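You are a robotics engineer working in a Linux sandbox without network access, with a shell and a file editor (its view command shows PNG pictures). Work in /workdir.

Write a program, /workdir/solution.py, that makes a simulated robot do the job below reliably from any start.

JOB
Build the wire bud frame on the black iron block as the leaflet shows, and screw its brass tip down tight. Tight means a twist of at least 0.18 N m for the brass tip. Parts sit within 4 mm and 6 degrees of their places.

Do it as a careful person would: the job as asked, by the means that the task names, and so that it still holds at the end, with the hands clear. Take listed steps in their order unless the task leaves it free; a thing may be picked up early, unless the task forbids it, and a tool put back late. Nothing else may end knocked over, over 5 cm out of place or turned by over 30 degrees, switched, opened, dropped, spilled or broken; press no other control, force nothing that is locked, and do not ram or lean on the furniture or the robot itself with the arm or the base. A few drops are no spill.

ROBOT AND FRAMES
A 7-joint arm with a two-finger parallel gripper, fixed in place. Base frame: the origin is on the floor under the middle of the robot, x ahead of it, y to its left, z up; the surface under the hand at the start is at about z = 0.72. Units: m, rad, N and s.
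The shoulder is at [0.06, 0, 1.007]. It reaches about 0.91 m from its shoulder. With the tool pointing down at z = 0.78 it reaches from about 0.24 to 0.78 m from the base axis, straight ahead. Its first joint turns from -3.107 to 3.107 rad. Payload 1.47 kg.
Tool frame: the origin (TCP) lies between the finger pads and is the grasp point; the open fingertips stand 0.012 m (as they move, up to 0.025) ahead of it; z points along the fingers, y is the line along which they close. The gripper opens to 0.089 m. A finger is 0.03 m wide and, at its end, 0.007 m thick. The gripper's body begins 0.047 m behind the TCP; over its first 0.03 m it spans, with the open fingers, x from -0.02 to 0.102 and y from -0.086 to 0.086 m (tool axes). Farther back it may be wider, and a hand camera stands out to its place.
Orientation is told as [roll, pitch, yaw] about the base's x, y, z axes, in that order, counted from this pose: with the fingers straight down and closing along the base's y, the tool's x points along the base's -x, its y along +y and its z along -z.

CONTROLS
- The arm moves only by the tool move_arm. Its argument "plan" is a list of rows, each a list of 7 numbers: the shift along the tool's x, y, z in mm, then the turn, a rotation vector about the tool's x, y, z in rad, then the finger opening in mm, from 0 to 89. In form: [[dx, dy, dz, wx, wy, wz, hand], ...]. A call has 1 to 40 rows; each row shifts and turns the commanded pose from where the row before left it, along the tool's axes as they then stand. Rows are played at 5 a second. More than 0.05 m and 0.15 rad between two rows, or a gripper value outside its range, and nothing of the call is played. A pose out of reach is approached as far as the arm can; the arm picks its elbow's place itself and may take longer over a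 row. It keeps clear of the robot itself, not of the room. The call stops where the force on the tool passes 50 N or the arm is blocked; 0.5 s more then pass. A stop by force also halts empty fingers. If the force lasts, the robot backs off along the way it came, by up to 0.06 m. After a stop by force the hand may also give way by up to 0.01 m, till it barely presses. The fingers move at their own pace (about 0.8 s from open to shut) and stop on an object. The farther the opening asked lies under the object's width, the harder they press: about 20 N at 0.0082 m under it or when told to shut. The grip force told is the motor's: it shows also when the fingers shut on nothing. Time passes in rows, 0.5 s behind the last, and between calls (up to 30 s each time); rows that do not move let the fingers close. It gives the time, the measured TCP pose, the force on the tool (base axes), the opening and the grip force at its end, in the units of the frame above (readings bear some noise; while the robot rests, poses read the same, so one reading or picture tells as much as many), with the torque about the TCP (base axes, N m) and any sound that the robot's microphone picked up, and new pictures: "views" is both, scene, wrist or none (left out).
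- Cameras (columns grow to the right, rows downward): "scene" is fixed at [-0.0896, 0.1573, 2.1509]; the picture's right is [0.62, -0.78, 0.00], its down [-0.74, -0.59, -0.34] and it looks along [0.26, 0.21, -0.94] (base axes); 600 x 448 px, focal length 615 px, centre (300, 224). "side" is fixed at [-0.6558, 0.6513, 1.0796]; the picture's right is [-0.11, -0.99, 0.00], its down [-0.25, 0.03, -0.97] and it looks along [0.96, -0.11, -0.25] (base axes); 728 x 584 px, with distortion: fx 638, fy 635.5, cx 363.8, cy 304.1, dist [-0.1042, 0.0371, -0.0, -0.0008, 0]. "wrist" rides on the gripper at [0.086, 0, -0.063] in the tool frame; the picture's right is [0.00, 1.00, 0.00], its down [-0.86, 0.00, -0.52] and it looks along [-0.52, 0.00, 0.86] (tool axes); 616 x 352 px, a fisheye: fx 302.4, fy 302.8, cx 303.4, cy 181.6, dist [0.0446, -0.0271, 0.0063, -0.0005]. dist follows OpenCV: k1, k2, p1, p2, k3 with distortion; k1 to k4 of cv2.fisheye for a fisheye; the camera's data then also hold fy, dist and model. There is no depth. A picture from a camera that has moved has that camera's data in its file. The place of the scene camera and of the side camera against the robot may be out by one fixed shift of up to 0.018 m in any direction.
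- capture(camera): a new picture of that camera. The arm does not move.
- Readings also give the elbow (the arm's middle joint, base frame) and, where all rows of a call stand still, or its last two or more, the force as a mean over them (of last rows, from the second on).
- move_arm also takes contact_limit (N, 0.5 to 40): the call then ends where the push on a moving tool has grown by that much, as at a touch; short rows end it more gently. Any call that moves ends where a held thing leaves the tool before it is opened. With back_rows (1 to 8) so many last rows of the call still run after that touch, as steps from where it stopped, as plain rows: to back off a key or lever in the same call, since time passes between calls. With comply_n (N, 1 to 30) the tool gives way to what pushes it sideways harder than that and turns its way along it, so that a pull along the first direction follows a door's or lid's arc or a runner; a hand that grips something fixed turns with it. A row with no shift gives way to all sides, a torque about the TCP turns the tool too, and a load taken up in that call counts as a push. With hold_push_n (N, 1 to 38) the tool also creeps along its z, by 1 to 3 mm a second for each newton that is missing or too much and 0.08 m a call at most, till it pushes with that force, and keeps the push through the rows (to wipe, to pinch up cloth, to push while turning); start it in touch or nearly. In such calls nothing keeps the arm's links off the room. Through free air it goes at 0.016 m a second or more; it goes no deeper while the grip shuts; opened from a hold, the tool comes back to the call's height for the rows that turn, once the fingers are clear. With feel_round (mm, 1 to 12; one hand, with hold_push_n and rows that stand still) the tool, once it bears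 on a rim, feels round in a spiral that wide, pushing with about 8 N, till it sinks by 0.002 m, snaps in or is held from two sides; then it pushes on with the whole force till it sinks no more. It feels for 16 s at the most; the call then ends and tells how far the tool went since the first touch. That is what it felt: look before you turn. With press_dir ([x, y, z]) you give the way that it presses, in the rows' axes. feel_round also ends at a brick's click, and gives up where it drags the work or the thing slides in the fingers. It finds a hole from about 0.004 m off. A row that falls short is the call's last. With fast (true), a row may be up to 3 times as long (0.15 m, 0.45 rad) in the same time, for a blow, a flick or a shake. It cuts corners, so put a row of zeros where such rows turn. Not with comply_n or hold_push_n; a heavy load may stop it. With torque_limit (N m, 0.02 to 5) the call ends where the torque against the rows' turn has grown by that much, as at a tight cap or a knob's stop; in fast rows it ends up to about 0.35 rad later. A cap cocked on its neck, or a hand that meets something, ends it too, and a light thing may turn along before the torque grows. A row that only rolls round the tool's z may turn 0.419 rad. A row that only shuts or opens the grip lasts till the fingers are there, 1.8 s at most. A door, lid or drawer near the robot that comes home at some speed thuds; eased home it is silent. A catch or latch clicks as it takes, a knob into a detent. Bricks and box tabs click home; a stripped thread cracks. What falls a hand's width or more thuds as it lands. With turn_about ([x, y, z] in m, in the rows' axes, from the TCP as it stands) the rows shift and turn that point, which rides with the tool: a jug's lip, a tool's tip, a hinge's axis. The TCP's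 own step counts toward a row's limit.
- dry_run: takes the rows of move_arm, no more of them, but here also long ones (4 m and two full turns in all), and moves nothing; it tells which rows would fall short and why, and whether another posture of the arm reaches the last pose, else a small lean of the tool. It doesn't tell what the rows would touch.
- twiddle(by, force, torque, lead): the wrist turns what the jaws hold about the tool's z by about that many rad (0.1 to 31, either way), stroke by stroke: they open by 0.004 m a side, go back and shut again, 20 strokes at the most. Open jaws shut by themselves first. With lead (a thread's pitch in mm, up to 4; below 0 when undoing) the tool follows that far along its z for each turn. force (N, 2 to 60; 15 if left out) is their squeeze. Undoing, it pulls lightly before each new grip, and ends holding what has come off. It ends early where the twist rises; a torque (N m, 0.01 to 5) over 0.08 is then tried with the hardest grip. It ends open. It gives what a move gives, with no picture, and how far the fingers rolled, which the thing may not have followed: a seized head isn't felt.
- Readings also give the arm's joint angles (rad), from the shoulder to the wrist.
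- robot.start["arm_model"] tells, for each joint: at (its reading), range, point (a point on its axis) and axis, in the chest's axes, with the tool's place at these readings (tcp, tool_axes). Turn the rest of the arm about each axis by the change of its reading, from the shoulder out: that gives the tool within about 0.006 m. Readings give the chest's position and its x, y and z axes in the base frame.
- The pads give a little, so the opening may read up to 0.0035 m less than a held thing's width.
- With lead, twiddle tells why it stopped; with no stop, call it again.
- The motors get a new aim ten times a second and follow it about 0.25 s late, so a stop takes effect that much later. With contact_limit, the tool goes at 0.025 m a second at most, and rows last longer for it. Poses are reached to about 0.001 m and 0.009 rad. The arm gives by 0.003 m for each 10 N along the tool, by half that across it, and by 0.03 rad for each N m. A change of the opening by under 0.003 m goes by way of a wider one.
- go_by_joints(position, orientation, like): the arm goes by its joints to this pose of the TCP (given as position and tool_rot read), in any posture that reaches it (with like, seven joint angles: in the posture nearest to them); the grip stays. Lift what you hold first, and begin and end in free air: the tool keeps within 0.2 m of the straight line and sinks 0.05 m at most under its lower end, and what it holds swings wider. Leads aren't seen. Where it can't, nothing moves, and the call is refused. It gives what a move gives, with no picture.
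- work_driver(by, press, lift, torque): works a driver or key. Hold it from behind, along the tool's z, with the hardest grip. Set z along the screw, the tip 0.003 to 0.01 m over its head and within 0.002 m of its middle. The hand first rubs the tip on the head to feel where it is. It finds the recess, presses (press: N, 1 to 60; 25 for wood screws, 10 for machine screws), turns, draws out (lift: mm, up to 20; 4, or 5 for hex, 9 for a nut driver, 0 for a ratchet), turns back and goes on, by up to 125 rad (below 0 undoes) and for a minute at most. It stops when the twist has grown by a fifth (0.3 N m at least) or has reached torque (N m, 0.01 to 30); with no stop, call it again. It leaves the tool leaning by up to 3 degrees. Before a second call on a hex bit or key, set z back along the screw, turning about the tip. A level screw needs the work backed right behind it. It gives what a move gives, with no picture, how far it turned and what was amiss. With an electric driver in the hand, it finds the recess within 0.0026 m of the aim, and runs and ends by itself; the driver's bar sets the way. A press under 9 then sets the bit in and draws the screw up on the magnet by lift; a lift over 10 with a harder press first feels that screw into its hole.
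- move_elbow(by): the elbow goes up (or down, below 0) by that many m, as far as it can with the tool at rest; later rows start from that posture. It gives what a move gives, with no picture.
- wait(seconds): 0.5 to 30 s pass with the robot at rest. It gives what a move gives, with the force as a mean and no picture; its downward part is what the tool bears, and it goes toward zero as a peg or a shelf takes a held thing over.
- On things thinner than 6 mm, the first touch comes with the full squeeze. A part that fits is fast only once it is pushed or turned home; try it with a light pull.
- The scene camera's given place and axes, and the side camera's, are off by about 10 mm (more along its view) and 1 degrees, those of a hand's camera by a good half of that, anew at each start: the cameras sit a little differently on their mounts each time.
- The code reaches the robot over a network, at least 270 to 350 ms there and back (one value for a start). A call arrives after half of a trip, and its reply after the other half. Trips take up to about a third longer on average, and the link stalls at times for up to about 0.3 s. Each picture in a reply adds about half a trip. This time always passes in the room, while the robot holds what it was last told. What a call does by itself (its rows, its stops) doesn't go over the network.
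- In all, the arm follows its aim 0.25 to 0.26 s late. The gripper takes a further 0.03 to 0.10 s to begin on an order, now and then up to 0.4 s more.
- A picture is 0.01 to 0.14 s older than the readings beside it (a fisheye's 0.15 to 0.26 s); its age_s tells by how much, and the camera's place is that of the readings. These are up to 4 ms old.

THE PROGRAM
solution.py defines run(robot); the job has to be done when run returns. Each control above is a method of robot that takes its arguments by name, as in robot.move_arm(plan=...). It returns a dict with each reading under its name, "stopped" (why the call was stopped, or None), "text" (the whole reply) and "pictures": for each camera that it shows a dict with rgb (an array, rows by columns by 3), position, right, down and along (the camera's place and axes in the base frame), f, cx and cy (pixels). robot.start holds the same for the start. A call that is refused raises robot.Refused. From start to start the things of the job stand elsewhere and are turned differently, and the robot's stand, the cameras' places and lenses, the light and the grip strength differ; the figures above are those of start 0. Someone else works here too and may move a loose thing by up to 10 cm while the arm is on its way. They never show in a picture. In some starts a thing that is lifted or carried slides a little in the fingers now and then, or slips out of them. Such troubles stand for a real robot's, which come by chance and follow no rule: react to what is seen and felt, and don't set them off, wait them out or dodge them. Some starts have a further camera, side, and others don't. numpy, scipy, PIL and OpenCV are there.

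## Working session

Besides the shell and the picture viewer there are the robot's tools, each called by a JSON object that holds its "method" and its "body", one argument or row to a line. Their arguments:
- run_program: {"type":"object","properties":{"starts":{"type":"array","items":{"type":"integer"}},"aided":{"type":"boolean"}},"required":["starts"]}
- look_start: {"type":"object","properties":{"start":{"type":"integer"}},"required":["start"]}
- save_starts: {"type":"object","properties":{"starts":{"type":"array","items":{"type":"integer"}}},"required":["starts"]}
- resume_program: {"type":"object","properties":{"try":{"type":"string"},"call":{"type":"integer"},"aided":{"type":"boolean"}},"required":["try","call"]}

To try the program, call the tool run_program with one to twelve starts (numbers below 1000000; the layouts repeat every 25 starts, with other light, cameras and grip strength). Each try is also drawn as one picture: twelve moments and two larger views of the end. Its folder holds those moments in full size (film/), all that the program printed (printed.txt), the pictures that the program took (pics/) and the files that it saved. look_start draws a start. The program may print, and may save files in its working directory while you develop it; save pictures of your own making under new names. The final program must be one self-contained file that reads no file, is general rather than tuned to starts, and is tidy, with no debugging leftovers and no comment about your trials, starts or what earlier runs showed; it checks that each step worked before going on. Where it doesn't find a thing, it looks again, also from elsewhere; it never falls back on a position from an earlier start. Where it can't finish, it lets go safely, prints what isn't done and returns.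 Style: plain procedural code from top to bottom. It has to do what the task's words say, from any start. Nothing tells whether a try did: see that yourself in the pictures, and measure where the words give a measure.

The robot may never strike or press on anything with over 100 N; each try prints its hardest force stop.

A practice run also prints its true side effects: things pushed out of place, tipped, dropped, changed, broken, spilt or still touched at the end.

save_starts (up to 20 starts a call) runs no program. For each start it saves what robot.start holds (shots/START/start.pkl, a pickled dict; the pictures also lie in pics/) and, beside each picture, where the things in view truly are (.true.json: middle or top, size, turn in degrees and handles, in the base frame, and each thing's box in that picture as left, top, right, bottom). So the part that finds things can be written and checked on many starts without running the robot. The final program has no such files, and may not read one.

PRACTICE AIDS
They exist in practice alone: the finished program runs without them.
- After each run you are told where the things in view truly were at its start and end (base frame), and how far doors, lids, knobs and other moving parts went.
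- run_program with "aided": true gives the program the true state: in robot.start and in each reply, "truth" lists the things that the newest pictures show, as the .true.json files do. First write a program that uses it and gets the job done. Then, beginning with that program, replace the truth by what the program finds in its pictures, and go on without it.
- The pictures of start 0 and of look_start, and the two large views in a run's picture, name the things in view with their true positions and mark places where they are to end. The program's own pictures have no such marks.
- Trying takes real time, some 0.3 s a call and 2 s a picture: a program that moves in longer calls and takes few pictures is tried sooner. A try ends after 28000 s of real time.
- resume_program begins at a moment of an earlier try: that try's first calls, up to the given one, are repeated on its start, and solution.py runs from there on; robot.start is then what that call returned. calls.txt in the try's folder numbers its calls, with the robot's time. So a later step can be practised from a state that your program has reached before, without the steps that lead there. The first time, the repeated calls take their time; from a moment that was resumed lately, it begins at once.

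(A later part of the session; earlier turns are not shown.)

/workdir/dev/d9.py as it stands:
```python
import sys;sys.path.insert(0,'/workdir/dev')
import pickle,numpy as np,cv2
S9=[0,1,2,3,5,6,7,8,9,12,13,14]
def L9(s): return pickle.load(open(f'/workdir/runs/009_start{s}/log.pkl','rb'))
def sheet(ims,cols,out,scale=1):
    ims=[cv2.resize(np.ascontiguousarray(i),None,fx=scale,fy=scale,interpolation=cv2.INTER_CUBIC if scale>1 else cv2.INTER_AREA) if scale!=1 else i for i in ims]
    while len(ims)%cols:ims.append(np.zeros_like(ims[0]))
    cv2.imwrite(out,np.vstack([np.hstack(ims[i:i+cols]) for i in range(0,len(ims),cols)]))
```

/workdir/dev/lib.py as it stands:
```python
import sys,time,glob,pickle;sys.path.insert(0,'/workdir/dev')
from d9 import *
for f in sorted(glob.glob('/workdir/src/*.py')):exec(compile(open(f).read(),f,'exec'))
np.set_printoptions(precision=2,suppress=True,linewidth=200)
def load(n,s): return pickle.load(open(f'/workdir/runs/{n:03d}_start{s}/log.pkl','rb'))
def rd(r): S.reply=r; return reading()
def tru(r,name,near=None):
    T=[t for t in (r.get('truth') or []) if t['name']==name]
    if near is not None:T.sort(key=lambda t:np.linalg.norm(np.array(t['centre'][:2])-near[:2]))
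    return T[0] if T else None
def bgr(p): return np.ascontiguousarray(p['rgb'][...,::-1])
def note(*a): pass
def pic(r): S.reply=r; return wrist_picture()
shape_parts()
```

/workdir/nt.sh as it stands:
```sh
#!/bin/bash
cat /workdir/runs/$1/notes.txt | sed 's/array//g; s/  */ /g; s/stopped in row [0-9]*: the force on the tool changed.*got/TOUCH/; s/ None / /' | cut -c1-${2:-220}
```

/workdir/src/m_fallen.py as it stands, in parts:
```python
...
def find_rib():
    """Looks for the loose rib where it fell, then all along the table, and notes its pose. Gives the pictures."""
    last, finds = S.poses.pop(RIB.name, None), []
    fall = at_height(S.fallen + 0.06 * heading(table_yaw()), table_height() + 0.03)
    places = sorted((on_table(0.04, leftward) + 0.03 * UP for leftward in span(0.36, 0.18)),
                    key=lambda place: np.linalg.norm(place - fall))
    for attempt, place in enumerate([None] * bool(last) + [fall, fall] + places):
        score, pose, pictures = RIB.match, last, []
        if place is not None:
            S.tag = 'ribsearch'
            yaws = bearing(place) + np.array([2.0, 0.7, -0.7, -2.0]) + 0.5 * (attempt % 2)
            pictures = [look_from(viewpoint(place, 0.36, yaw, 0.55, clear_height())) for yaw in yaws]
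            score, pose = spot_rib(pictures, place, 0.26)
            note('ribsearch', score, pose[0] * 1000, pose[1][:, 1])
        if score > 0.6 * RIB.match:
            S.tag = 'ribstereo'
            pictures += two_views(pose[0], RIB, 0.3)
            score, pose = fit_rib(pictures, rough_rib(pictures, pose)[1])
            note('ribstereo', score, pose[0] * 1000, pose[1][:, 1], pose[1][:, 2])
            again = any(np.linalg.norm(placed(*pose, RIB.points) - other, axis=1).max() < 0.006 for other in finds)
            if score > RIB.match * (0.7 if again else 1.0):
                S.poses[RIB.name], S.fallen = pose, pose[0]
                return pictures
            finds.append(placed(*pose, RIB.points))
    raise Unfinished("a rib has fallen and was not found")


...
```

{"method": "run_program", "body": {
  "starts": [150,153,154,157,159,160,167,169],
  "aided": true
}}

```text
start 150: the program ran to its end; ended at 1153 s after 412 calls; force stops 0; side effects: none; picture: runs/030_start150/film.png
truly, at the start (base frame, m): iron block middle [0.286, 0.505, 0.848], turned -48.0 degrees; wire rib middle [0.159, 0.568, 0.846], turned 44.0 degrees; wire rib middle [0.13, 0.598, 0.846], turned 44.0 degrees; wire rib middle [0.101, 0.629, 0.846], turned 44.0 degrees; wire rib middle [0.072, 0.659, 0.846], turned 44.0 degrees; wire rib middle [0.346, 0.391, 0.846], turned 45.0 degrees; wire rib middle [0.375, 0.362, 0.846], turned 45.0 degrees; wire rib middle [0.405, 0.332, 0.846], turned 45.0 degrees; wire rib middle [0.435, 0.302, 0.846], turned 45.0 degrees; woven wire band middle [-0.003, 0.749, 0.74], turned -46.0 degrees; large twisted hoop middle [0.523, 0.225, 0.744], turned -45.0 degrees; small twisted hoop middle [-0.003,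 0.749, 0.744], turned -46.0 degrees; crown cup middle [0.666, 0.132, 0.731], turned 139.0 degrees; brass tip middle [0.415, 0.17, 0.742], turned -37.0 degrees; parts board middle [0.466, 0.282, 0.733], turned -45.0 degrees; long piece of binding wire middle [0.257, 0.674, 0.721]
truly, at the end (base frame, m): iron block middle [0.286, 0.505, 0.848], turned -48.0 degrees; wire rib middle [0.288, 0.56, 0.843], turned 87.0 degrees; wire rib middle [0.249, 0.546, 0.843], turned 132.0 degrees; wire rib middle [0.247, 0.466, 0.843], turned -138.0 degrees; wire rib middle [0.283, 0.45, 0.843], turned -93.0 degrees; wire rib middle [0.327, 0.542, 0.843], turned 42.0 degrees; wire rib middle [0.341, 0.502, 0.843], turned -3.0 degrees; wire rib middle [0.231, 0.506, 0.843], turned 177.0 degrees; wire rib middle [0.325, 0.466, 0.843], turned -48.0 degrees; woven wire band middle [-0.003, 0.749, 0.74], turned -46.0 degrees; large twisted hoop middle [0.523, 0.226, 0.744], turned -45.0 degrees; small twisted hoop middle [-0.003, 0.749, 0.744], turned -46.0 degrees; crown cup middle [0.666, 0.132, 0.731], turned 139.0 degrees; brass tip middle [0.415, 0.17, 0.742], turned -36.0 degrees; long piece of binding wire middle [0.257, 0.674, 0.721]; leaflet middle [0.42, 0.733, 0.853], turned -37.0 degrees
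done

start 153: the program ran to its end; ended at 201 s after 57 calls; force stops 0; side effects: none; picture: runs/030_start153/film.png
truly, at the start (base frame, m): iron block middle [0.298, 0.452, 0.848], turned -138.0 degrees; wire rib middle [0.23, 0.587, 0.846], turned 45.0 degrees; wire rib middle [0.2, 0.616, 0.846], turned 45.0 degrees; wire rib middle [0.171, 0.646, 0.846], turned 45.0 degrees; wire rib middle [0.141, 0.676, 0.846], turned 45.0 degrees; wire rib middle [0.41, 0.385, 0.846], turned 45.0 degrees; wire rib middle [0.44, 0.355, 0.846], turned 45.0 degrees; wire rib middle [0.469, 0.325, 0.846], turned 45.0 degrees; wire rib middle [0.499, 0.295, 0.846], turned 45.0 degrees; woven wire band middle [0.064, 0.765, 0.74], turned -45.0 degrees; large twisted hoop middle [0.587, 0.218, 0.744], turned -45.0 degrees; small twisted hoop middle [0.064, 0.765, 0.744], turned -45.0 degrees; crown cup middle [0.507, 0.455, 0.738], turned 151.0 degrees; brass tip middle [0.763, 0.152, 0.738], turned 43.0 degrees; parts board middle [0.53, 0.275, 0.733], turned -45.0 degrees; wire S-hook middle [0.651, 0.424, 0.722], turned 70.0 degrees
truly, at the end (base frame, m): iron block middle [0.298, 0.452, 0.848], turned -138.0 degrees; wire rib middle [0.304, 0.506, 0.843], turned 87.0 degrees; wire rib middle [0.2, 0.617, 0.846], turned 45.0 degrees; wire rib middle [0.17, 0.646, 0.846], turned 45.0 degrees; wire rib middle [0.141, 0.676, 0.846], turned 45.0 degrees; wire rib middle [0.367, 0.628, 0.723], turned -3.0 degrees; wire rib middle [0.44, 0.355, 0.846], turned 45.0 degrees; wire rib middle [0.469, 0.325, 0.846], turned 45.0 degrees; wire rib middle [0.499, 0.295, 0.846], turned 45.0 degrees; woven wire band middle [0.064, 0.765, 0.74], turned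 -45.0 degrees; large twisted hoop middle [0.587, 0.218, 0.744], turned -45.0 degrees; small twisted hoop middle [0.064, 0.765, 0.744], turned -45.0 degrees; crown cup middle [0.507, 0.455, 0.738], turned 151.0 degrees; brass tip middle [0.763, 0.152, 0.738], turned 43.0 degrees; leaflet middle [0.488, 0.735, 0.853], turned -52.0 degrees; long piece of binding wire middle [0.328, 0.674, 0.721]
a rib has fallen where the hand cannot take it

start 154: the program ran to its end; ended at 458 s after 114 calls; force stops 0; side effects: none; picture: runs/030_start154/film.png
truly, at the start (base frame, m): iron block middle [0.594, 0.02, 0.848], turned -90.0 degrees; wire rib middle [0.551, 0.169, 0.846], turned -2.0 degrees; wire rib middle [0.553, 0.211, 0.846], turned -2.0 degrees; wire rib middle [0.554, 0.253, 0.846], turned -2.0 degrees; wire rib middle [0.556, 0.295, 0.846], turned -2.0 degrees; wire rib middle [0.563, -0.11, 0.846], turned -1.0 degrees; wire rib middle [0.563, -0.152, 0.846], turned -1.0 degrees; wire rib middle [0.562, -0.194, 0.846], turned -1.0 degrees; wire rib middle [0.561, -0.236, 0.846], turned -1.0 degrees; woven wire band middle [0.568, 0.412, 0.74], turned -92.0 degrees; large twisted hoop middle [0.567, -0.352, 0.744], turned -91.0 degrees; small twisted hoop middle [0.568, 0.412, 0.744], turned -92.0 degrees; crown cup middle [0.58, -0.528, 0.731], turned -71.0 degrees; brass tip middle [0.46, -0.533, 0.738], turned 49.0 degrees; parts board middle [0.568, -0.272, 0.733], turned -91.0 degrees
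truly, at the end (base frame, m): iron block middle [0.594, 0.02, 0.848], turned -90.0 degrees; wire rib middle [0.634, 0.058, 0.843], turned 45.0 degrees; wire rib middle [0.594, 0.075, 0.843], turned 90.0 degrees; wire rib middle [0.554, 0.253, 0.846], turned -2.0 degrees; wire rib middle [0.556, 0.295, 0.846], turned -2.0 degrees; wire rib middle [0.649, 0.02, 0.843], turned 0.0 degrees; wire rib middle [0.173, 0.048, 0.047], turned -155.0 degrees; wire rib middle [0.562, -0.193, 0.846], turned -1.0 degrees; wire rib middle [0.561, -0.235, 0.846], turned -1.0 degrees; woven wire band middle [0.568, 0.412, 0.74], turned -92.0 degrees; large twisted hoop middle [0.567, -0.352, 0.744], turned -91.0 degrees; small twisted hoop middle [0.568, 0.412, 0.744], turned -92.0 degrees; crown cup middle [0.58, -0.528, 0.731], turned -71.0 degrees; brass tip middle [0.46, -0.533, 0.738], turned 49.0 degrees; parts board middle [0.565, 0.322, 0.733], turned -92.0 degrees; long piece of binding wire middle [0.709, 0.145, 0.721]
truly, parts that move: raised wire end tip turns from 0 (shut) to 178 (open) degrees: -0 at the start, -0 to -0 on the way, -0 at the end; straight wire end tip turns from 0 (shut) to 178 (open) degrees: -0 at the start, -0 to -0 on the way, -0 at the end
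a rib has fallen and was not found

start 157: the program ran to its end; ended at 418 s after 95 calls; force stops 0; side effects: bud side on the floor; picture: runs/030_start157/film.png
truly, at the start (base frame, m): iron block middle [0.656, -0.031, 0.848], turned -96.0 degrees; wire rib middle [0.621, 0.106, 0.846], turned 0.0 degrees; wire rib middle [0.621, 0.148, 0.846], turned 0.0 degrees; wire rib middle [0.621, 0.19, 0.846], turned 0.0 degrees; wire rib middle [0.621, 0.232, 0.846], turned 0.0 degrees; wire rib middle [0.621, -0.168, 0.846], turned 0.0 degrees; wire rib middle [0.621, -0.21, 0.846], turned 0.0 degrees; wire rib middle [0.621, -0.252, 0.846], turned 0.0 degrees; wire rib middle [0.621, -0.294, 0.846], turned 0.0 degrees; woven wire band middle [0.629, 0.35, 0.74], turned -90.0 degrees; large twisted hoop middle [0.629, -0.41, 0.744], turned -90.0 degrees; small twisted hoop middle [0.629, 0.35, 0.744], turned -90.0 degrees; crown cup middle [0.599, -0.588, 0.731], turned 56.0 degrees; brass tip middle [0.591, -0.513, 0.747], turned 5.0 degrees; parts board middle [0.629, 0.26, 0.733], turned -90.0 degrees
truly, at the end (base frame, m): iron block middle [0.656, -0.031, 0.848], turned -96.0 degrees; wire rib middle [0.699, 0.004, 0.843], turned 39.0 degrees; wire rib middle [0.186, 0.143, 0.049], turned 58.0 degrees; wire rib middle [0.621, 0.191, 0.846], turned 0.0 degrees; wire rib middle [0.621, 0.233, 0.846], turned 0.0 degrees; wire rib middle [0.711, -0.036, 0.843], turned -6.0 degrees; wire rib middle [0.621, -0.209, 0.846], turned 0.0 degrees; wire rib middle [0.621, -0.251, 0.846], turned 0.0 degrees; wire rib middle [0.621, -0.293, 0.846], turned 0.0 degrees; woven wire band middle [0.629, 0.35, 0.74], turned -90.0 degrees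; large twisted hoop middle [0.629, -0.41, 0.744], turned -90.0 degrees; small twisted hoop middle [0.629, 0.35, 0.744], turned -90.0 degrees; crown cup middle [0.599, -0.588, 0.731], turned 56.0 degrees; brass tip middle [0.591, -0.513, 0.747], turned 5.0 degrees; parts board middle [0.629, -0.33, 0.733], turned -90.0 degrees; wire S-hook middle [0.8, -0.39, 0.722], turned 75.0 degrees
truly, parts that move: raised wire end tip turns from 0 (shut) to 178 (open) degrees: -0 at the start, -0 to -0 on the way, -0 at the end; straight wire end tip turns from 0 (shut) to 178 (open) degrees: -0 at the start, -0 to -0 on the way, -0 at the end
a rib has fallen and was not found

start 159: the program ran to its end; ended at 4403 s after 1205 calls; force stops 0; side effects: none; picture: runs/030_start159/film.png
truly, at the start (base frame, m): iron block middle [0.393, 0.474, 0.848], turned -38.0 degrees; wire rib middle [0.276, 0.584, 0.846], turned 46.0 degrees; wire rib middle [0.246, 0.614, 0.846], turned 46.0 degrees; wire rib middle [0.215, 0.643, 0.846], turned 46.0 degrees; wire rib middle [0.185, 0.672, 0.846], turned 46.0 degrees; wire rib middle [0.487, 0.391, 0.846], turned 45.0 degrees; wire rib middle [0.517, 0.362, 0.846], turned 45.0 degrees; wire rib middle [0.546, 0.332, 0.846], turned 45.0 degrees; wire rib middle [0.576, 0.302, 0.846], turned 45.0 degrees; woven wire band middle [0.106, 0.759, 0.74], turned -44.0 degrees; large twisted hoop middle [0.664, 0.225, 0.744], turned -45.0 degrees; small twisted hoop middle [0.106, 0.759, 0.744], turned -44.0 degrees; crown cup middle [0.519, 0.198, 0.735], turned 129.0 degrees; brass tip middle [0.567, 0.141, 0.738], turned 134.0 degrees; parts board middle [0.607, 0.282, 0.733], turned -45.0 degrees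; wire S-hook middle [0.721, 0.424, 0.722], turned 70.0 degrees
truly, at the end (base frame, m): iron block middle [0.393, 0.474, 0.848], turned -38.0 degrees; wire rib middle [0.387, 0.529, 0.843], turned 97.0 degrees; wire rib middle [0.285, 0.672, 0.74], turned 138.0 degrees; wire rib middle [0.352, 0.511, 0.843], turned 142.0 degrees; wire rib middle [0.448, 0.48, 0.843], turned 6.0 degrees; wire rib middle [0.427, 0.517, 0.843], turned 52.0 degrees; wire rib middle [0.517, 0.362, 0.846], turned 45.0 degrees; wire rib middle [0.546, 0.332, 0.846], turned 45.0 degrees; wire rib middle [0.576, 0.302, 0.846], turned 45.0 degrees; woven wire band middle [0.106, 0.759, 0.74], turned -44.0 degrees; large twisted hoop middle [0.664, 0.225, 0.744], turned -45.0 degrees; small twisted hoop middle [0.106, 0.759, 0.744], turned -44.0 degrees; crown cup middle [0.519, 0.198, 0.735], turned 129.0 degrees; brass tip middle [0.567, 0.141, 0.738], turned 134.0 degrees; parts board middle [0.17, 0.697, 0.733], turned -44.0 degrees; long piece of binding wire middle [0.399, 0.674, 0.721]
not all ribs stand in their slots

start 160: the program ran to its end; ended at 2714 s after 929 calls; force stops 0; side effects: none; picture: runs/030_start160/film.png
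truly, at the start (base frame, m): iron block middle [0.571, 0.017, 0.848], turned -16.0 degrees; wire rib middle [0.567, 0.16, 0.846], turned -2.0 degrees; wire rib middle [0.568, 0.202, 0.846], turned -2.0 degrees; wire rib middle [0.57, 0.244, 0.846], turned -2.0 degrees; wire rib middle [0.571, 0.286, 0.846], turned -2.0 degrees; wire rib middle [0.578, -0.142, 0.846], turned -2.0 degrees; wire rib middle [0.577, -0.184, 0.846], turned -2.0 degrees; wire rib middle [0.575, -0.226, 0.846], turned -2.0 degrees; wire rib middle [0.574, -0.268, 0.846], turned -2.0 degrees; woven wire band middle [0.584, 0.403, 0.74], turned -92.0 degrees; large twisted hoop middle [0.578, -0.385, 0.744], turned -92.0 degrees; small twisted hoop middle [0.584, 0.403, 0.744], turned -92.0 degrees; crown cup middle [0.569, -0.511, 0.736], turned -64.0 degrees; brass tip middle [0.504, -0.181, 0.747], turned 171.0 degrees; parts board middle [0.58, 0.313, 0.733], turned -92.0 degrees; long piece of binding wire middle [0.709, 0.145, 0.721]
truly, at the end (base frame, m): iron block middle [0.571, 0.017, 0.848], turned -16.0 degrees; wire rib middle [0.598, -0.031, 0.843], turned -61.0 degrees; wire rib middle [0.523, 0.087, 0.751], turned -28.0 degrees; wire rib middle [0.57, 0.246, 0.846], turned -2.0 degrees; wire rib middle [0.571, 0.288, 0.846], turned -2.0 degrees; wire rib middle [0.523, -0.01, 0.843], turned -151.0 degrees; wire rib middle [0.556, -0.036, 0.843], turned -106.0 degrees; wire rib middle [0.62, 0.041, 0.843], turned 29.0 degrees; wire rib middle [0.586, 0.07, 0.843], turned 74.0 degrees; woven wire band middle [0.584, 0.403, 0.74], turned -92.0 degrees; large twisted hoop middle [0.578, -0.385, 0.744], turned -92.0 degrees; small twisted hoop middle [0.584, 0.403, 0.744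], turned -92.0 degrees; crown cup middle [0.569, -0.511, 0.736], turned -64.0 degrees; brass tip middle [0.504, -0.181, 0.747], turned 171.0 degrees; parts board middle [0.58, 0.313, 0.733], turned -92.0 degrees; long piece of binding wire middle [0.709, 0.145, 0.721]
the rib lies where the hand cannot take it

start 167: the program ran to its end; ended at 204 s after 54 calls; force stops 0; side effects: none; picture: runs/030_start167/film.png
truly, at the start (base frame, m): iron block middle [0.592, 0.025, 0.848], turned -93.0 degrees; wire rib middle [0.576, 0.161, 0.846], turned 5.0 degrees; wire rib middle [0.573, 0.202, 0.846], turned 5.0 degrees; wire rib middle [0.569, 0.244, 0.846], turned 5.0 degrees; wire rib middle [0.566, 0.286, 0.846], turned 5.0 degrees; wire rib middle [0.578, -0.126, 0.846], turned -1.0 degrees; wire rib middle [0.578, -0.168, 0.846], turned -1.0 degrees; wire rib middle [0.577, -0.21, 0.846], turned -1.0 degrees; wire rib middle [0.577, -0.252, 0.846], turned -1.0 degrees; woven wire band middle [0.565, 0.404, 0.74], turned -85.0 degrees; large twisted hoop middle [0.583, -0.369, 0.744], turned -91.0 degrees; small twisted hoop middle [0.565, 0.404, 0.744], turned -85.0 degrees; crown cup middle [0.51, -0.494, 0.736], turned -102.0 degrees; brass tip middle [0.673, -0.191, 0.747], turned -12.0 degrees; parts board middle [0.584, -0.289, 0.733], turned -91.0 degrees
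truly, at the end (base frame, m): iron block middle [0.592, 0.025, 0.848], turned -93.0 degrees; wire rib middle [0.633, 0.062, 0.843], turned 42.0 degrees; wire rib middle [0.573, 0.203, 0.846], turned 5.0 degrees; wire rib middle [0.569, 0.244, 0.846], turned 5.0 degrees; wire rib middle [0.566, 0.286, 0.846], turned 5.0 degrees; wire rib middle [0.688, 0.017, 0.723], turned -32.0 degrees; wire rib middle [0.578, -0.168, 0.846], turned -1.0 degrees; wire rib middle [0.577, -0.21, 0.846], turned -1.0 degrees; wire rib middle [0.577, -0.252, 0.846], turned -1.0 degrees; woven wire band middle [0.565, 0.404, 0.74], turned -85.0 degrees; large twisted hoop middle [0.583, -0.369, 0.744], turned -91.0 degrees; small twisted hoop middle [0.565, 0.404, 0.744], turned -85.0 degrees; crown cup middle [0.51, -0.494, 0.736], turned -102.0 degrees; brass tip middle [0.673, -0.191, 0.747], turned -12.0 degrees; leaflet middle [0.862, 0.065, 0.853], turned -82.0 degrees; long piece of binding wire middle [0.703, 0.157, 0.721]
a rib has fallen where the hand cannot take it

start 169: the program ran to its end; ended at 1816 s after 704 calls; force stops 0; side effects: none; picture: runs/030_start169/film.png
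truly, at the start (base frame, m): iron block middle [0.666, 0.063, 0.848], turned -97.0 degrees; wire rib middle [0.604, 0.225, 0.846], turned 0.0 degrees; wire rib middle [0.604, 0.267, 0.846], turned 0.0 degrees; wire rib middle [0.604, 0.309, 0.846], turned 0.0 degrees; wire rib middle [0.605, 0.351, 0.846], turned 0.0 degrees; wire rib middle [0.621, -0.068, 0.846], turned 0.0 degrees; wire rib middle [0.621, -0.11, 0.846], turned 0.0 degrees; wire rib middle [0.621, -0.152, 0.846], turned 0.0 degrees; wire rib middle [0.621, -0.194, 0.846], turned 0.0 degrees; woven wire band middle [0.613, 0.468, 0.74], turned -90.0 degrees; large twisted hoop middle [0.629, -0.31, 0.744], turned -90.0 degrees; small twisted hoop middle [0.613, 0.468, 0.744], turned -90.0 degrees; crown cup middle [0.74, -0.077, 0.737], turned -63.0 degrees; brass tip middle [0.5, -0.242, 0.738], turned 65.0 degrees
truly, at the end (base frame, m): iron block middle [0.666, 0.063, 0.848], turned -97.0 degrees; wire rib middle [0.659, 0.009, 0.843], turned -97.0 degrees; wire rib middle [0.72, 0.057, 0.843], turned -7.0 degrees; wire rib middle [0.701, 0.021, 0.843], turned -52.0 degrees; wire rib middle [0.709, 0.097, 0.843], turned 38.0 degrees; wire rib middle [0.673, 0.118, 0.843], turned 83.0 degrees; wire rib middle [0.632, 0.107, 0.843], turned 128.0 degrees; wire rib middle [0.623, 0.03, 0.843], turned -142.0 degrees; wire rib middle [0.611, 0.071, 0.843], turned 173.0 degrees; woven wire band middle [0.613, 0.468, 0.74], turned -90.0 degrees; large twisted hoop middle [0.629, -0.31, 0.744], turned -90.0 degrees; small twisted hoop middle [0.613, 0.468, 0.744], turned -90.0 degrees; crown cup middle [0.74, -0.077, 0.737], turned -63.0 degrees; brass tip middle [0.5, -0.242, 0.738], turned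 65.0 degrees; long piece of binding wire middle [0.755, 0.197, 0.721]; leaflet middle [0.909, 0.15, 0.853], turned -95.0 degrees
done
```

```bash
cd /workdir; cat > rn.sh <<'E'
#!/bin/bash
# recovery notes, compact
./nt.sh $1 ${2:-135} | awk '/DROP|LOST/{c++} c>=1' | grep -v -e '\] look' -e '\] prong' -e '\] probe' -e 'crown' -e 'brass' -e '\] rough' -e 'hover rib' -e 'plan rib 3.0 cost [0-9]\{3\}' -e '\] LOST chest' -e '\] board' -e 'ribsearch' | awk '
/\] wide/{w++; lastw=$0; next} /\] depth/{d=$3; if(w){ds=ds" "sprintf("%.0f",d)}; next}
/plan rib/{pl=$0; next}
{ if(w){print "   wide x" w " " lastw " depths" substr(ds,1,60); w=0; ds=""}; if(pl && /touch|shut|MISSED|UNFIN|make room/){print pl; pl=""}; print}' | sed 's/\.\([0-9]\)[0-9]*\([] ]\)/.\1\2/g' | uniq -f1
E
./rn.sh 030_start153; ./rn.sh 030_start167; cat > dev/v5.py <<'E'
exec(open('dev/lib.py').read())
ims=[]
for a in sys.argv[2:]:
    s,i=map(int,a.split(':')); L=load(int(sys.argv[1]),s)
    while not L[i]['pictures']: i-=1
    ims.append(bgr(L[i]['pictures']['wrist']))
while len(ims)%2: ims.append(ims[0]*0)
cv2.imwrite('/tmp/a.png',np.vstack([np.hstack(ims[k:k+2]) for k in range(0,len(ims),2)]))
E
python3 dev/v5.py 30 153:-1 167:-1
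```

```text
[35|98] DROP 2 16 21
[57|200] ribstereo 0.7 [366.2 620.7 723.8] [-0. 0. -1.] [0.0 1. 0. ]
[57|200] plan rib 31.0 cost 118.0 114.0 gap [2.5] lean -0.1 0.1 roll 0.518
[57|200] UNFINISHED a rib has fallen where the hand cannot take it
[32|100] DROP 2 12 22
[54|203] ribstereo 0.7 [684.2 10.3 723.8] [ 0.0 0. -1. ] [0.5 0.8 0.0]
[54|203] plan rib 31.0 cost 115.9 112.4 gap [2.5] lean 0.0 0.0 roll 1.078
[54|203] UNFINISHED a rib has fallen where the hand cannot take it
```

View /tmp/a.png

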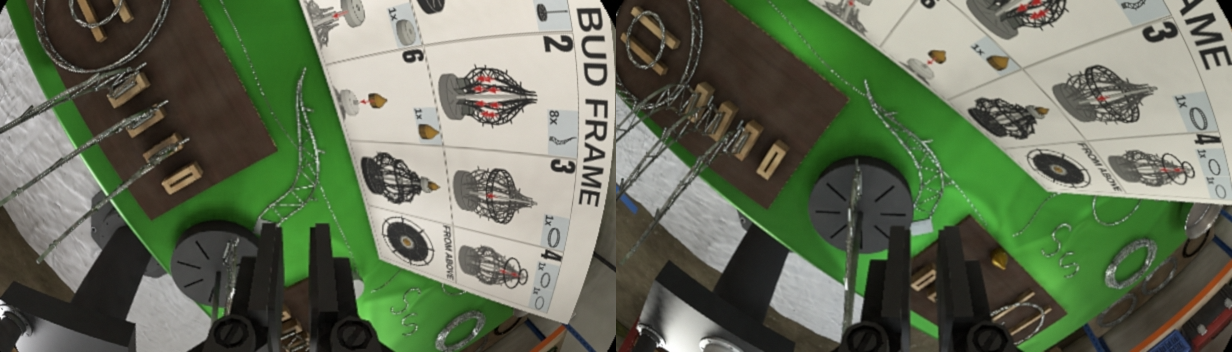

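```bash
cd /workdir; ./rn.sh 030_start159 | head -42; echo; ./rn.sh 030_start160 | head -64
```

```text
[44|124] DROP 3 7 30
[66|223] ribstereo 0.6 [366.6 643.8 733.1] [0.0 0.1 0.9] [ 0.9 0.3 -0.1]
[66|223] stand 100.0 []
[66|223] bed [100.8 101.4 104.3 104.3] [329.1 646.4 863.4]
[66|223] plan rib 31.0 cost 26.2 25.5 gap [2.5] lean 0.1 0.0 roll -0.339
[66|223] make room [209.7 631.4 728.7]
[83|282] ribstereo 0.7 [366.3 644.0 732.9] [0.0 0.1 0.9] [ 0.9 0.3 -0.1]
[83|282] stand 100.0 []
[83|282] bed [ 96.7 97.3 100.2 104.2 ] [334.0 653.1 868.8]
[83|282] plan rib 31.0 cost 25.9 25.1 gap [2.5] lean 0.1 0.0 roll -0.345
[83|282] make room [179.7 660.4 728.7]
[101|338] ribstereo 0.7 [366.3 643.8 732.6] [0.0 0.1 0.9] [ 0.9 0.3 -0.1]
[101|338] stand 100.0 []
[101|338] bed [ 92.6 93.3 96.2 104.2 ] [333.8 653.1 869.1]
[104|355] plan rib 31.0 cost 25.3 25.1 gap [2.5] lean 0.1 0.1 roll -0.344
[107|362] shut 32.4 [ 1.8 -1.1 0.3] [ 0.0 -1.3 0.6]
[108|367] heldrib 0.7 [-0.2 3.6 0.1] [-1.0 -0.4 2. ] 32.400
[108|367] stand 100.0 []
[109|370] bed [ 3.4 3.7 33.0 92.2] [241.2 622.6 772. ]
[121|410] ribstereo 0.7 [279.6 664.7 740.9] [0.1 0.1 0.9] [ 0.6 0.7 -0.1]
[121|410] stand 100.0 []
[121|410] bed [ 1.5 1.9 13.3 13.4 ] [223.8 587.8 779.5 ]
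[124|430] plan rib 31.0 cost 20.1 20.0 gap [2.5] lean 0.0 0.1 roll -0.496
[127|437] shut 32.9 [0.1 0.7 0.4] [-0.0 0.2 0.4]
[128|442] heldrib 0.4 [0.2 1.3 1.5] [ 2.4 -1.3 1.6] 32.900
[128|442] stand 100.0 []
[129|445] bed [ 0.6 0.7 30.3 93.1] [223.9 587.3 780.3]
[141|483] ribstereo 0.7 [280.4 668.0 740.2] [0.1 0.0 0.9] [ 0.6 0.7 -0.1]
[141|483] stand 100.0 []
[141|483] bed [ 1.5 1.8 13.3 13.4] [223.6 587.7 781.5]
[144|498] plan rib 31.0 cost 21.0 20.9 gap [2.5] lean 0.0 0.1 roll -0.478
[147|506] shut 33.5 [0.3 0.8 0.6] [-0.1 -0.5 -0.1]
[148|510] heldrib 0.4 [-0.0 1.0 0.1] [ 1.8 -0.5 1.1] 33.500
[148|510] stand 100.0 []
[149|514] bed [ 0.6 0.8 30.4 92.1] [223.8 586.9 781.3]
[161|554] ribstereo 0.7 [280.2 667.2 741.1] [0.1 0.1 0.9] [ 0.6 0.7 -0.1]
[161|554] stand 100.0 []
[161|554] bed [ 1.5 1.9 13.3 13.4 ] [223.5 587.6 779.8 ]
[164|569] plan rib 31.0 cost 20.1 20.0 gap [2.5] lean 0.0 0.1 roll -0.471
[167|577] shut 32.9 [-0.5 0. 0.2] [-0.6 1. 0.8]
[168|582] heldrib 0.4 [ 0.9 0.3 -0.6] [0.0 0.9 0.4] 32.900
[168|582] stand 100.0 []

[41|109] DROP 2 15 21
[63|214] ribstereo 0.2 [659.4 -88.6 740.5] [-0.2 0.1 -0.9] [0.0 1. 0.0]
[69|254] ribstereo 0.6 [ 659.5 -120.4 737.5] [ 0.1 -0.0 0.9] [ 0.0 -0.9 -0.1 ]
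[69|254] stand 0.8 [582.9 58.6 725.4] [False, False, False, False]
[72|268] plan rib 31.0 cost 4.7 3.8 gap [2.5] lean -0.3 0.4 roll -1.414
[75|276] shut 32.1 [-0.8 -0.3 2. ] [ 0.9 -1.0 1.8]
[76|280] heldrib 0.3 [-0.2 0.5 1.0] [ 3.6 2.8 -1.7] 31.300
[76|280] stand 1.0 [582.9 58.6 725.4] [False, False, False]
[77|286] heldrib 0.4 [-0.2 -0.0 0.8] [ 0.1 1.4 -0.6] 30.500
   wide x9 [109|351] wide 0 -4.4 sag 0.4 depths 2 2 2 1 1 1 1 2 2
[111|356] heldrib 0.2 [ 2.3 -1.8 1.2] [-0.0 -0.7 -3.5] 28.800
   wide x1 [117|372] wide 0 0 sag 0.6 depths
[118|375] LOST loose [0.5656, 0.0931, 0.8]
[132|438] ribstereo 0.7 [644.1 52.1 727.4] [ 0.0 -0.0 1. ] [ 0.5 -0.8 -0.0]
[132|438] stand 100.0 []
[132|438] bed [15.6 15.8 16.0 16.1] [536.1 243.3 786.2]
[132|438] plan rib 31.0 cost 24.6 23.4 gap [0.3] lean 0.0 0.0 roll 1.873
[132|438] make room [608.7 38.2 725.4]
[149|499] ribstereo 0.8 [644.1 52.0 727.7] [ 0.0 -0.0 1. ] [ 0.5 -0.8 -0.0]
[149|499] stand 100.0 []
[149|499] bed [14.3 14.3 14.3 14.4] [ 546.3 -227.3 780.9 ]
[149|499] plan rib 31.0 cost 26.3 22.9 gap [0.3] lean 0.0 0.0 roll -1.256
[149|499] make room [ 564.5 -187.4 728.4]
[170|563] ribstereo 0.8 [644.1 52.0 727.5] [-0. -0.0 1. ] [ 0.5 -0.8 -0.0]
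[170|563] stand 100.0 []
[170|563] bed [10.3 10.4 10.9 14.3] [ 546.4 -226.9 781.2]
[170|563] plan rib 31.0 cost 26.7 23.4 gap [0.3] lean 0.0 0.0 roll -1.257
[170|563] make room [ 563.2 -229.6 728.4]
[192|632] ribstereo 0.8 [644.1 52.2 727.6] [ 0.0 -0.0 1. ] [ 0.5 -0.8 -0.0]
[192|632] stand 100.0 []
[192|632] bed [ 6.3 6.4 6.8 14.3] [ 546.7 -226.9 780.7]
[192|632] plan rib 31.0 cost 26.2 22.7 gap [0.3] lean 0.0 0.0 roll -1.258
[192|632] make room [ 562.1 -271.4 728.4]
[197|653] LOST stopped in row 25: the held thing left the tool; t [0.5416, -0.0997, 1.1] [([0.647, 0.046, 0.7], 92), ([0.65, -0.27
[208|686] ribstereo 0.8 [643.9 52.2 727.6] [ 0.0 -0.0 1. ] [ 0.5 -0.8 -0.0]
[208|686] stand 100.0 []
[208|686] bed [ 2.3 2.4 2.9 14.3] [ 546.5 -227.0 780.5]
[212|705] plan rib 31.0 cost 27.1 25.3 gap [0.3] lean 0.0 0.0 roll -1.259
[215|712] touch [ 2.3 1.6 -1.7] [-0.6 -0.2 3. ]
[216|714] shut 33.8 [-0.8 -0.9 3. ] [2.6 1.4 0.8]
[217|718] heldrib 0.3 [ 2.6 -0.9 5.8] [-0.1 -3.2 1.2] 33.100
[217|718] stand 100.0 []
[218|721] bed [ 1.2 1.3 1.8 91.3] [ 543.2 -226.8 783.7]
[230|762] ribstereo 0.7 [ 637.7 -216.8 742.3] [ 0.1 -0. 0.9] [ 0.9 -0.0 -0.1]
[230|762] stand 26.2 [582.9 58.6 725.4] [False, False, True, False]
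[230|762] plan rib 31.0 cost 1.4 0.4 gap [2.5] lean 0.0 0.1 roll 0.260
[230|762] make room [529.8 28.8 725.4]
[251|823] ribstereo 0.7 [ 637.8 -216.8 742.7] [ 0.1 -0.0 0.9] [ 0.9 -0.0 -0.1]
[251|823] stand 1.2 [582.9 58.6 725.4] [False, False, False, False]
[254|837] plan rib 31.0 cost 0.4 0.4 gap [2.5] lean 0.0 0.1 roll 0.258
[256|843] MISSED [0.5 0.0 6.7] TOUCH
[261|863] ribstereo 0.7 [ 638.7 -216.4 742.2] [ 0.1 -0.0 0.9] [ 0.9 -0.0 -0.1]
[261|863] stand 1.2 [582.9 58.6 725.4] [False, False, False, False]
[264|877] plan rib 31.0 cost 1.6 1.6 gap [2.5] lean 0.0 0.1 roll 0.095
[267|885] shut 30.5 [0.2 0.2 0.3] [-0.3 -1.4 2.6]
[268|889] LOST loose [0.6438, -0.2052, 1.0]
[282|944] ribstereo 0.7 [ 650.0 -163.9 737.8] [-0.1 0.1 -0.9] [ 0.9 -0.0 -0.1]
[282|944] stand 1.3 [533.7 -3.8 725.4] [False, False, False]
[285|956] plan rib 31.0 cost 6.2 5.0 gap [0.3] lean 0.0 0.1 roll 0.298
[288|963] touch [ 1.1 0.0 -0.2] [ 0.7 -0.5 2.7]
[289|965] shut 32.2 [-1.5 0.1 2.5] [0.9 0.0 0.4]
[290|969] heldrib 0.6 [ 1.3 -1.0 0.0] [0.5 0.7 0.4] 32.200
[290|969] stand 1.1 [533.7 -3.8 725.4] [False, False, False]
[291|975] heldrib 0.4 [-0.4 0.1 0.8] [-1.1 -0.5 0.2] 32.200
```

```bash
cd /workdir; for s in 150 169; do ./rn.sh 030_start$s | grep -v -e '\] bed' -e '\] stand' -e ribstereo -e 'make room' | cut -c1-120; echo; done; ./rn.sh 030_start160 | tail -n +65 | grep -v -e '\] bed' -e '\] stand' -e ribstereo -e 'make room' | cut -c1-120 | head -40
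```

```text
[48|124] DROP 3 11 29
[76|248] plan rib 31.0 cost 25.1 23.6 gap [0.3] lean 0.0 0.2 roll -1.012
[79|256] touch [-0.5 -1.1 -3.5] [-0.2 0.5 0.3]
[80|259] shut 34.3 [0.4 2.6 2.1] [-0.2 -0.9 -3.4]
[81|263] heldrib 0.4 [4.1 9.8 1.0] [-0.1 -0.5 5.1] 34.900
[97|317] plan rib 31.0 cost 3.5 2.8 gap [0.3] lean 0.0 0.0 roll -1.471
[100|324] touch [-0.3 0.1 -1.8] [-0.1 -0.3 2.8]
[101|326] shut 31.9 [0.5 0.6 1.3] [-0.0 0.1 0.6]
[102|330] heldrib 0.5 [ 0.1 0.5 -0.4] [-0.2 -0.7 -0.4] 31.900
[103|336] heldrib 0.5 [-0.9 0.0 0.6] [ 0.5 0.1 -0.3] 31.900
   wide x2 [112|359] wide 0 1.1 sag 1.1 depths 3 25
[127|404] DROP 4 12 24
[142|470] plan rib 31.0 cost 25.2 23.5 gap [0.3] lean 0.0 0.0 roll 1.685
[159|528] plan rib 31.0 cost 24.9 23.8 gap [0.3] lean 0.0 0.0 roll 1.692
[183|606] plan rib 31.0 cost 24.6 23.8 gap [0.3] lean 0.0 0.0 roll 1.691
[186|613] touch [ 0.4 0.5 -2.0] [0.3 0.4 0.1]
[187|615] shut 33.4 [ 0.2 -1.1 2.2] [ 0.1 -0.1 0.2]
[188|619] heldrib 0.4 [ 0.9 -0.9 -2.6] [-0.0 1.3 -0.2 ] 33.400
[204|673] plan rib 31.0 cost 0.4 0.4 gap [2.5] lean 0.0 0.1 roll 0.075
[207|682] shut 32.4 [0.1 0.9 0.6] [-0.0 -0.3 -0.5]
[208|686] heldrib 0.4 [-0.0 1.1 0.6] [ 0.2 -0.2 -0.7 ] 32.400
[209|692] heldrib 0.5 [-1.1 -0.6 -0.4 ] [3.6 0.2 0.1] 32.400
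   wide x9 [242|757] wide 0 -4.4 sag 0.5 depths 3 4 4 1 1 1 1 1 1
[244|761] heldrib 0.4 [ 0.0 -0.1 0.8] [-2.4 -0.6 0.3] 32.400
   wide x9 [277|825] wide 0 -4.4 sag 0.7 depths 2 2 1 2 1 3 1 1 1
[279|829] heldrib 0.5 [0.0 0. 0.2] [ 1.0 -1.5 0.1] 32.400
   wide x9 [312|892] wide -2 -4.4 sag 0.6 depths 2 1 1 1 0 1 1 1 1
[314|896] heldrib 0.4 [ 0.0 0.1 -0.1] [ 0.8 -0.4 -0.5 ] 32.400

[17|63] DROP 1 14 23
[38|166] plan rib 31.0 cost 23.3 22.6 gap [0.3] lean 0.0 0.0 roll 0.730
[56|221] plan rib 31.0 cost 24.7 23.1 gap [0.3] lean 0.0 0.0 roll 0.731
[73|276] plan rib 31.0 cost 24.0 22.6 gap [0.3] lean 0.0 0.1 roll 0.730
[95|356] plan rib 31.0 cost 26.1 24.1 gap [0.3] lean 0.0 0.0 roll 0.725
[98|363] touch [ 0.5 -2.2 -1.3] [ 0.4 -0.9 1.6]
[99|365] shut 18.7 [-0.1 0.8 1.6] [ 0.7 -1.6 1.3]
[100|367] MISSED [-0.0 -2.4 0.3] None
[109|411] plan rib 31.0 cost 37.1 32.3 gap [0.3] lean 0.0 0.0 roll 0.301
[112|418] touch [-0.1 -0.1 -0.1] [ 0. -0.5 2.9]
[113|420] shut 18.4 [-0.1 0. 1.1] [0.8 0.1 5.0]
[114|422] MISSED [0.7 0.1 4.1] None
[122|465] plan rib 31.0 cost 25.1 22.8 gap [2.5] lean 0.0 0.0 roll 0.958
[124|470] MISSED [ 0.3 0.3 39.4] TOUCH
[132|509] plan rib 31.0 cost 30.1 25.9 gap [0.3] lean -0.2 0.2 roll 0.976
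[135|516] touch [-0.4 1.8 -0.4] [0.5 2.6 0.9]
[136|518] shut 32.7 [-0.6 0.1 2.9] [0.1 1.6 0.9]
[137|523] heldrib 0.2 [ 2.2 -1.1 -0.2] [-0.4 -0.2 -0.9] 32.700
[153|581] plan rib 31.0 cost 0.5 0.4 gap [2.5] lean 0.0 0.1 roll -0.339
[156|589] shut 32.2 [-0.1 0.3 0.7] [ 0.2 0.1 -0.3]
[157|593] heldrib 0.4 [ 1.7 0.6 -0.6] [-0.7 -0.8 -1.1] 32.200
[158|599] heldrib 0.4 [ 0.6 0.2 -0.3] [-1.7 0.7 -0.9 ] 32.200
   wide x9 [193|668] wide 0 -4.4 sag 4.1 depths 2 2 1 2 1 1 1 1 1
[195|672] heldrib 0.4 [-1.1 0.0 1.3] [ 0.8 -1.1 0.9] 32.200
   wide x9 [232|742] wide 0 -4.4 sag 2.8 depths 1 1 1 0 0 0 0 0 0
[234|746] heldrib 0.4 [ 0.0 -0.3 0.2] [-0.2 -0.7 0.1] 32.200
   wide x9 [277|824] wide -2 -4.4 sag 3.4 depths 2 1 2 1 1 1 1 1 1
[279|829] heldrib 0.4 [ 0.7 0.1 -1.3] [2.3 1.0 0.5] 32.200
   wide x1 [287|848] wide 2 0 sag 4.1 depths 12 24 24
[330|967] DROP 4 20 30
[345|1028] plan rib 31.0 cost 7.2 1.6 gap [2.5] lean 0.0 0.3 roll 2.963
[378|1119] plan rib 31.0 cost 5.5 2.2 gap [2.5] lean 0.0 0.3 roll 2.811
[381|1127] shut 30.7 [0.2 0.5 1.4] [ 1.3 -0.1 0.1]
[382|1131] heldrib 0.3 [3.3 1.1 1.8] [-2.2 -3.1 4.3] 30.700
[383|1141] heldrib 0.4 [-0.3 1.3 -0.5] [0.7 0.4 0.0] 30.700
   wide x9 [426|1220] wide 0 -4.4 sag 2.6 depths 2 1 1 0 0 0 0 0 0
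[428|1224] heldrib 0.4 [-0.2 0.8 -0.4] [-2.1 -2.4 -1.3] 30.700
   wide x9 [463|1292] wide 0 -4.4 sag 2.5 depths 1 1 0 1 1 0 1 0 0
[465|1296] heldrib 0.3 [ 0.2 -0.6 0.4] [3.2 0.3 1.8] 30.700
   wide x9 [503|1368] wide -2 -4.4 sag 3.1 depths 1 1 1 1 2 1 1 1 1
[505|1372] heldrib 0.4 [-0.9 0.0 0.2] [ 2.1 -0.8 0.2] 30.700
   wide x9 [540|1439] wide 2 -4.4 sag 1.9 depths 0 1 1 0 1 0 2 0 0
[542|1443] heldrib 0.3 [ 0.5 0.1 -0.5] [-0.4 0.3 -0.0] 30.700
   wide x9 [579|1513] wide -2 -4.4 sag 2.5 depths 1 0 1 1 1 1 1 1 1
[581|1517] heldrib 0.3 [-0.9 0.1 0.6] [ 0.0 -0.3 -0.0] 30.700
   wide x9 [618|1587] wide 2 -4.4 sag 1.5 depths 0 0 1 0 1 0 1 0 0
[620|1592] heldrib 0.4 [0.5 0.0 0.3] [-1.2 2.2 0.2] 30.700
   wide x9 [655|1660] wide -4 -4.4 sag 2.4 depths 0 1 0 1 0 1 1 1 1
[657|1664] heldrib 0.4 [-0.5 -0.4 0.2] [-0.4 -2.0 -0.2] 30.700

   wide x9 [331|1049] wide 0 -4.4 sag 4.8 depths 2 2 2 2 1 0 1 1 1
[333|1054] heldrib 0.4 [-2.7 0.4 0.4 ] [-1.3 -1.6 2.2] 31.600
   wide x9 [367|1119] wide 0 -4.4 sag 2.0 depths 0 0 1 0 3 0 0 0 0
[369|1123] heldrib 0.4 [ 0.1 0.2 -0.0] [ 0.4 -0.0 -0.2] 31.600
   wide x9 [404|1190] wide -2 -4.4 sag 2.7 depths 1 1 1 1 1 0 1 1 0
[406|1194] heldrib 0.4 [-0.5 0.3 -0.2] [-1.7 -0.0 0.6] 31.200
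   wide x9 [449|1271] wide 2 -4.4 sag 2.3 depths 1 1 1 0 1 0 3 1 1
[451|1275] heldrib 0.4 [-0.2 0.0 0.2] [-0. -0.0 0.0] 31.200
   wide x9 [491|1348] wide -2 -4.4 sag 2.1 depths 1 1 1 1 2 0 1 1 0
[493|1352] heldrib 0.4 [-0.1 -0.0 0.0] [-0.1 -0.3 -0.0] 31.200
   wide x9 [529|1420] wide 2 -4.4 sag 1.9 depths 0 0 0 0 1 0 1 0 0
[531|1424] heldrib 0.3 [ 0.0 0.2 -0.2] [0.2 0.2 0.0] 31.200
   wide x9 [566|1490] wide -4 -4.4 sag 2.1 depths 1 0 1 1 1 0 1 1 0
[568|1494] heldrib 0.4 [-0.3 -0.0 0.3 ] [ 0.0 -0.3 0.2] 31.200
   wide x9 [601|1558] wide 4 -4.4 sag 1.7 depths 0 1 0 0 1 0 2 0 0
[619|1625] plan rib 31.0 cost 0.4 0.4 gap [2.5] lean 0.0 0.1 roll 0.262
[622|1633] shut 32.4 [ 0.2 -0.3 -0.4] [-0.8 -0.3 3.1]
[623|1637] heldrib 0.5 [0.2 0.0 0.3] [ 0.8 -0.8 -1.4] 32.400
[624|1644] heldrib 0.4 [ 1.2 -0.9 -1.5] [0.7 0.0 1.9] 32.400
   wide x9 [657|1709] wide 0 -4.4 sag 5.0 depths 0 1 1 1 1 1 1 1 2
[659|1713] heldrib 0.4 [-2.2 1.2 1.3] [-2.3 -0.5 0.0] 32.300
   wide x9 [700|1788] wide 0 -4.4 sag 2.9 depths 2 0 4 0 2 0 1 0 0
[702|1792] heldrib 0.4 [ 0.0 -0.0 0.1] [-1.1 -0.3 0.0] 32.300
   wide x9 [737|1859] wide -2 -4.4 sag 2.7 depths 1 0 1 0 1 0 0 0 0
[739|1862] heldrib 0.4 [-0.2 0.1 0.1] [-0.1 0.3 -0.0] 32.300
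   wide x3 [751|1890] wide 2 -1.1 sag 2.8 depths 4 0 25
[784|2095] plan rib 31.0 cost 8.9 7.8 gap [0.3] lean 0.0 0.1 roll -0.215
[787|2102] touch [-1.0 1.3 -0.9] [-0.3 1. 2.5]
[788|2104] shut 19.7 [ 0.3 -0.2 3.4] [-0.6 0.1 4.2]
[789|2106] MISSED [-1.2 1.1 2.7] None
[798|2141] plan rib 31.0 cost 13.7 10.3 gap [0.3] lean -0.1 0.2 roll -0.137
[801|2148] touch [-0.1 0.0 -1.0] [ 0.5 -1.2 3.2]
[802|2150] shut 24.7 [ 0.9 -1.3 1.2] [ 0.1 -0.0 4.3]
[803|2152] MISSED [0.0 0.2 2.1] None
[821|2246] plan rib 31.0 cost 24.2 24.1 gap [2.5] lean 0.0 0.1 roll 0.172
[824|2255] shut 32.7 [0.3 1. 0.2] [ 0.1 -0.2 -0.1]
[825|2259] heldrib 0.6 [ 0.2 1.9 -0.3] [-2.0 -0.4 2.3] 32.700
[847|2378] plan rib 31.0 cost 6.7 3.9 gap [0.3] lean 0.0 0.0 roll 2.741
[850|2387] touch [-0.6 1.0 -1.5] [-2.3 1. 3. ]
[851|2389] shut 30.1 [-0.3 -0.7 3.4] [-0.1 0.9 1.3]
```

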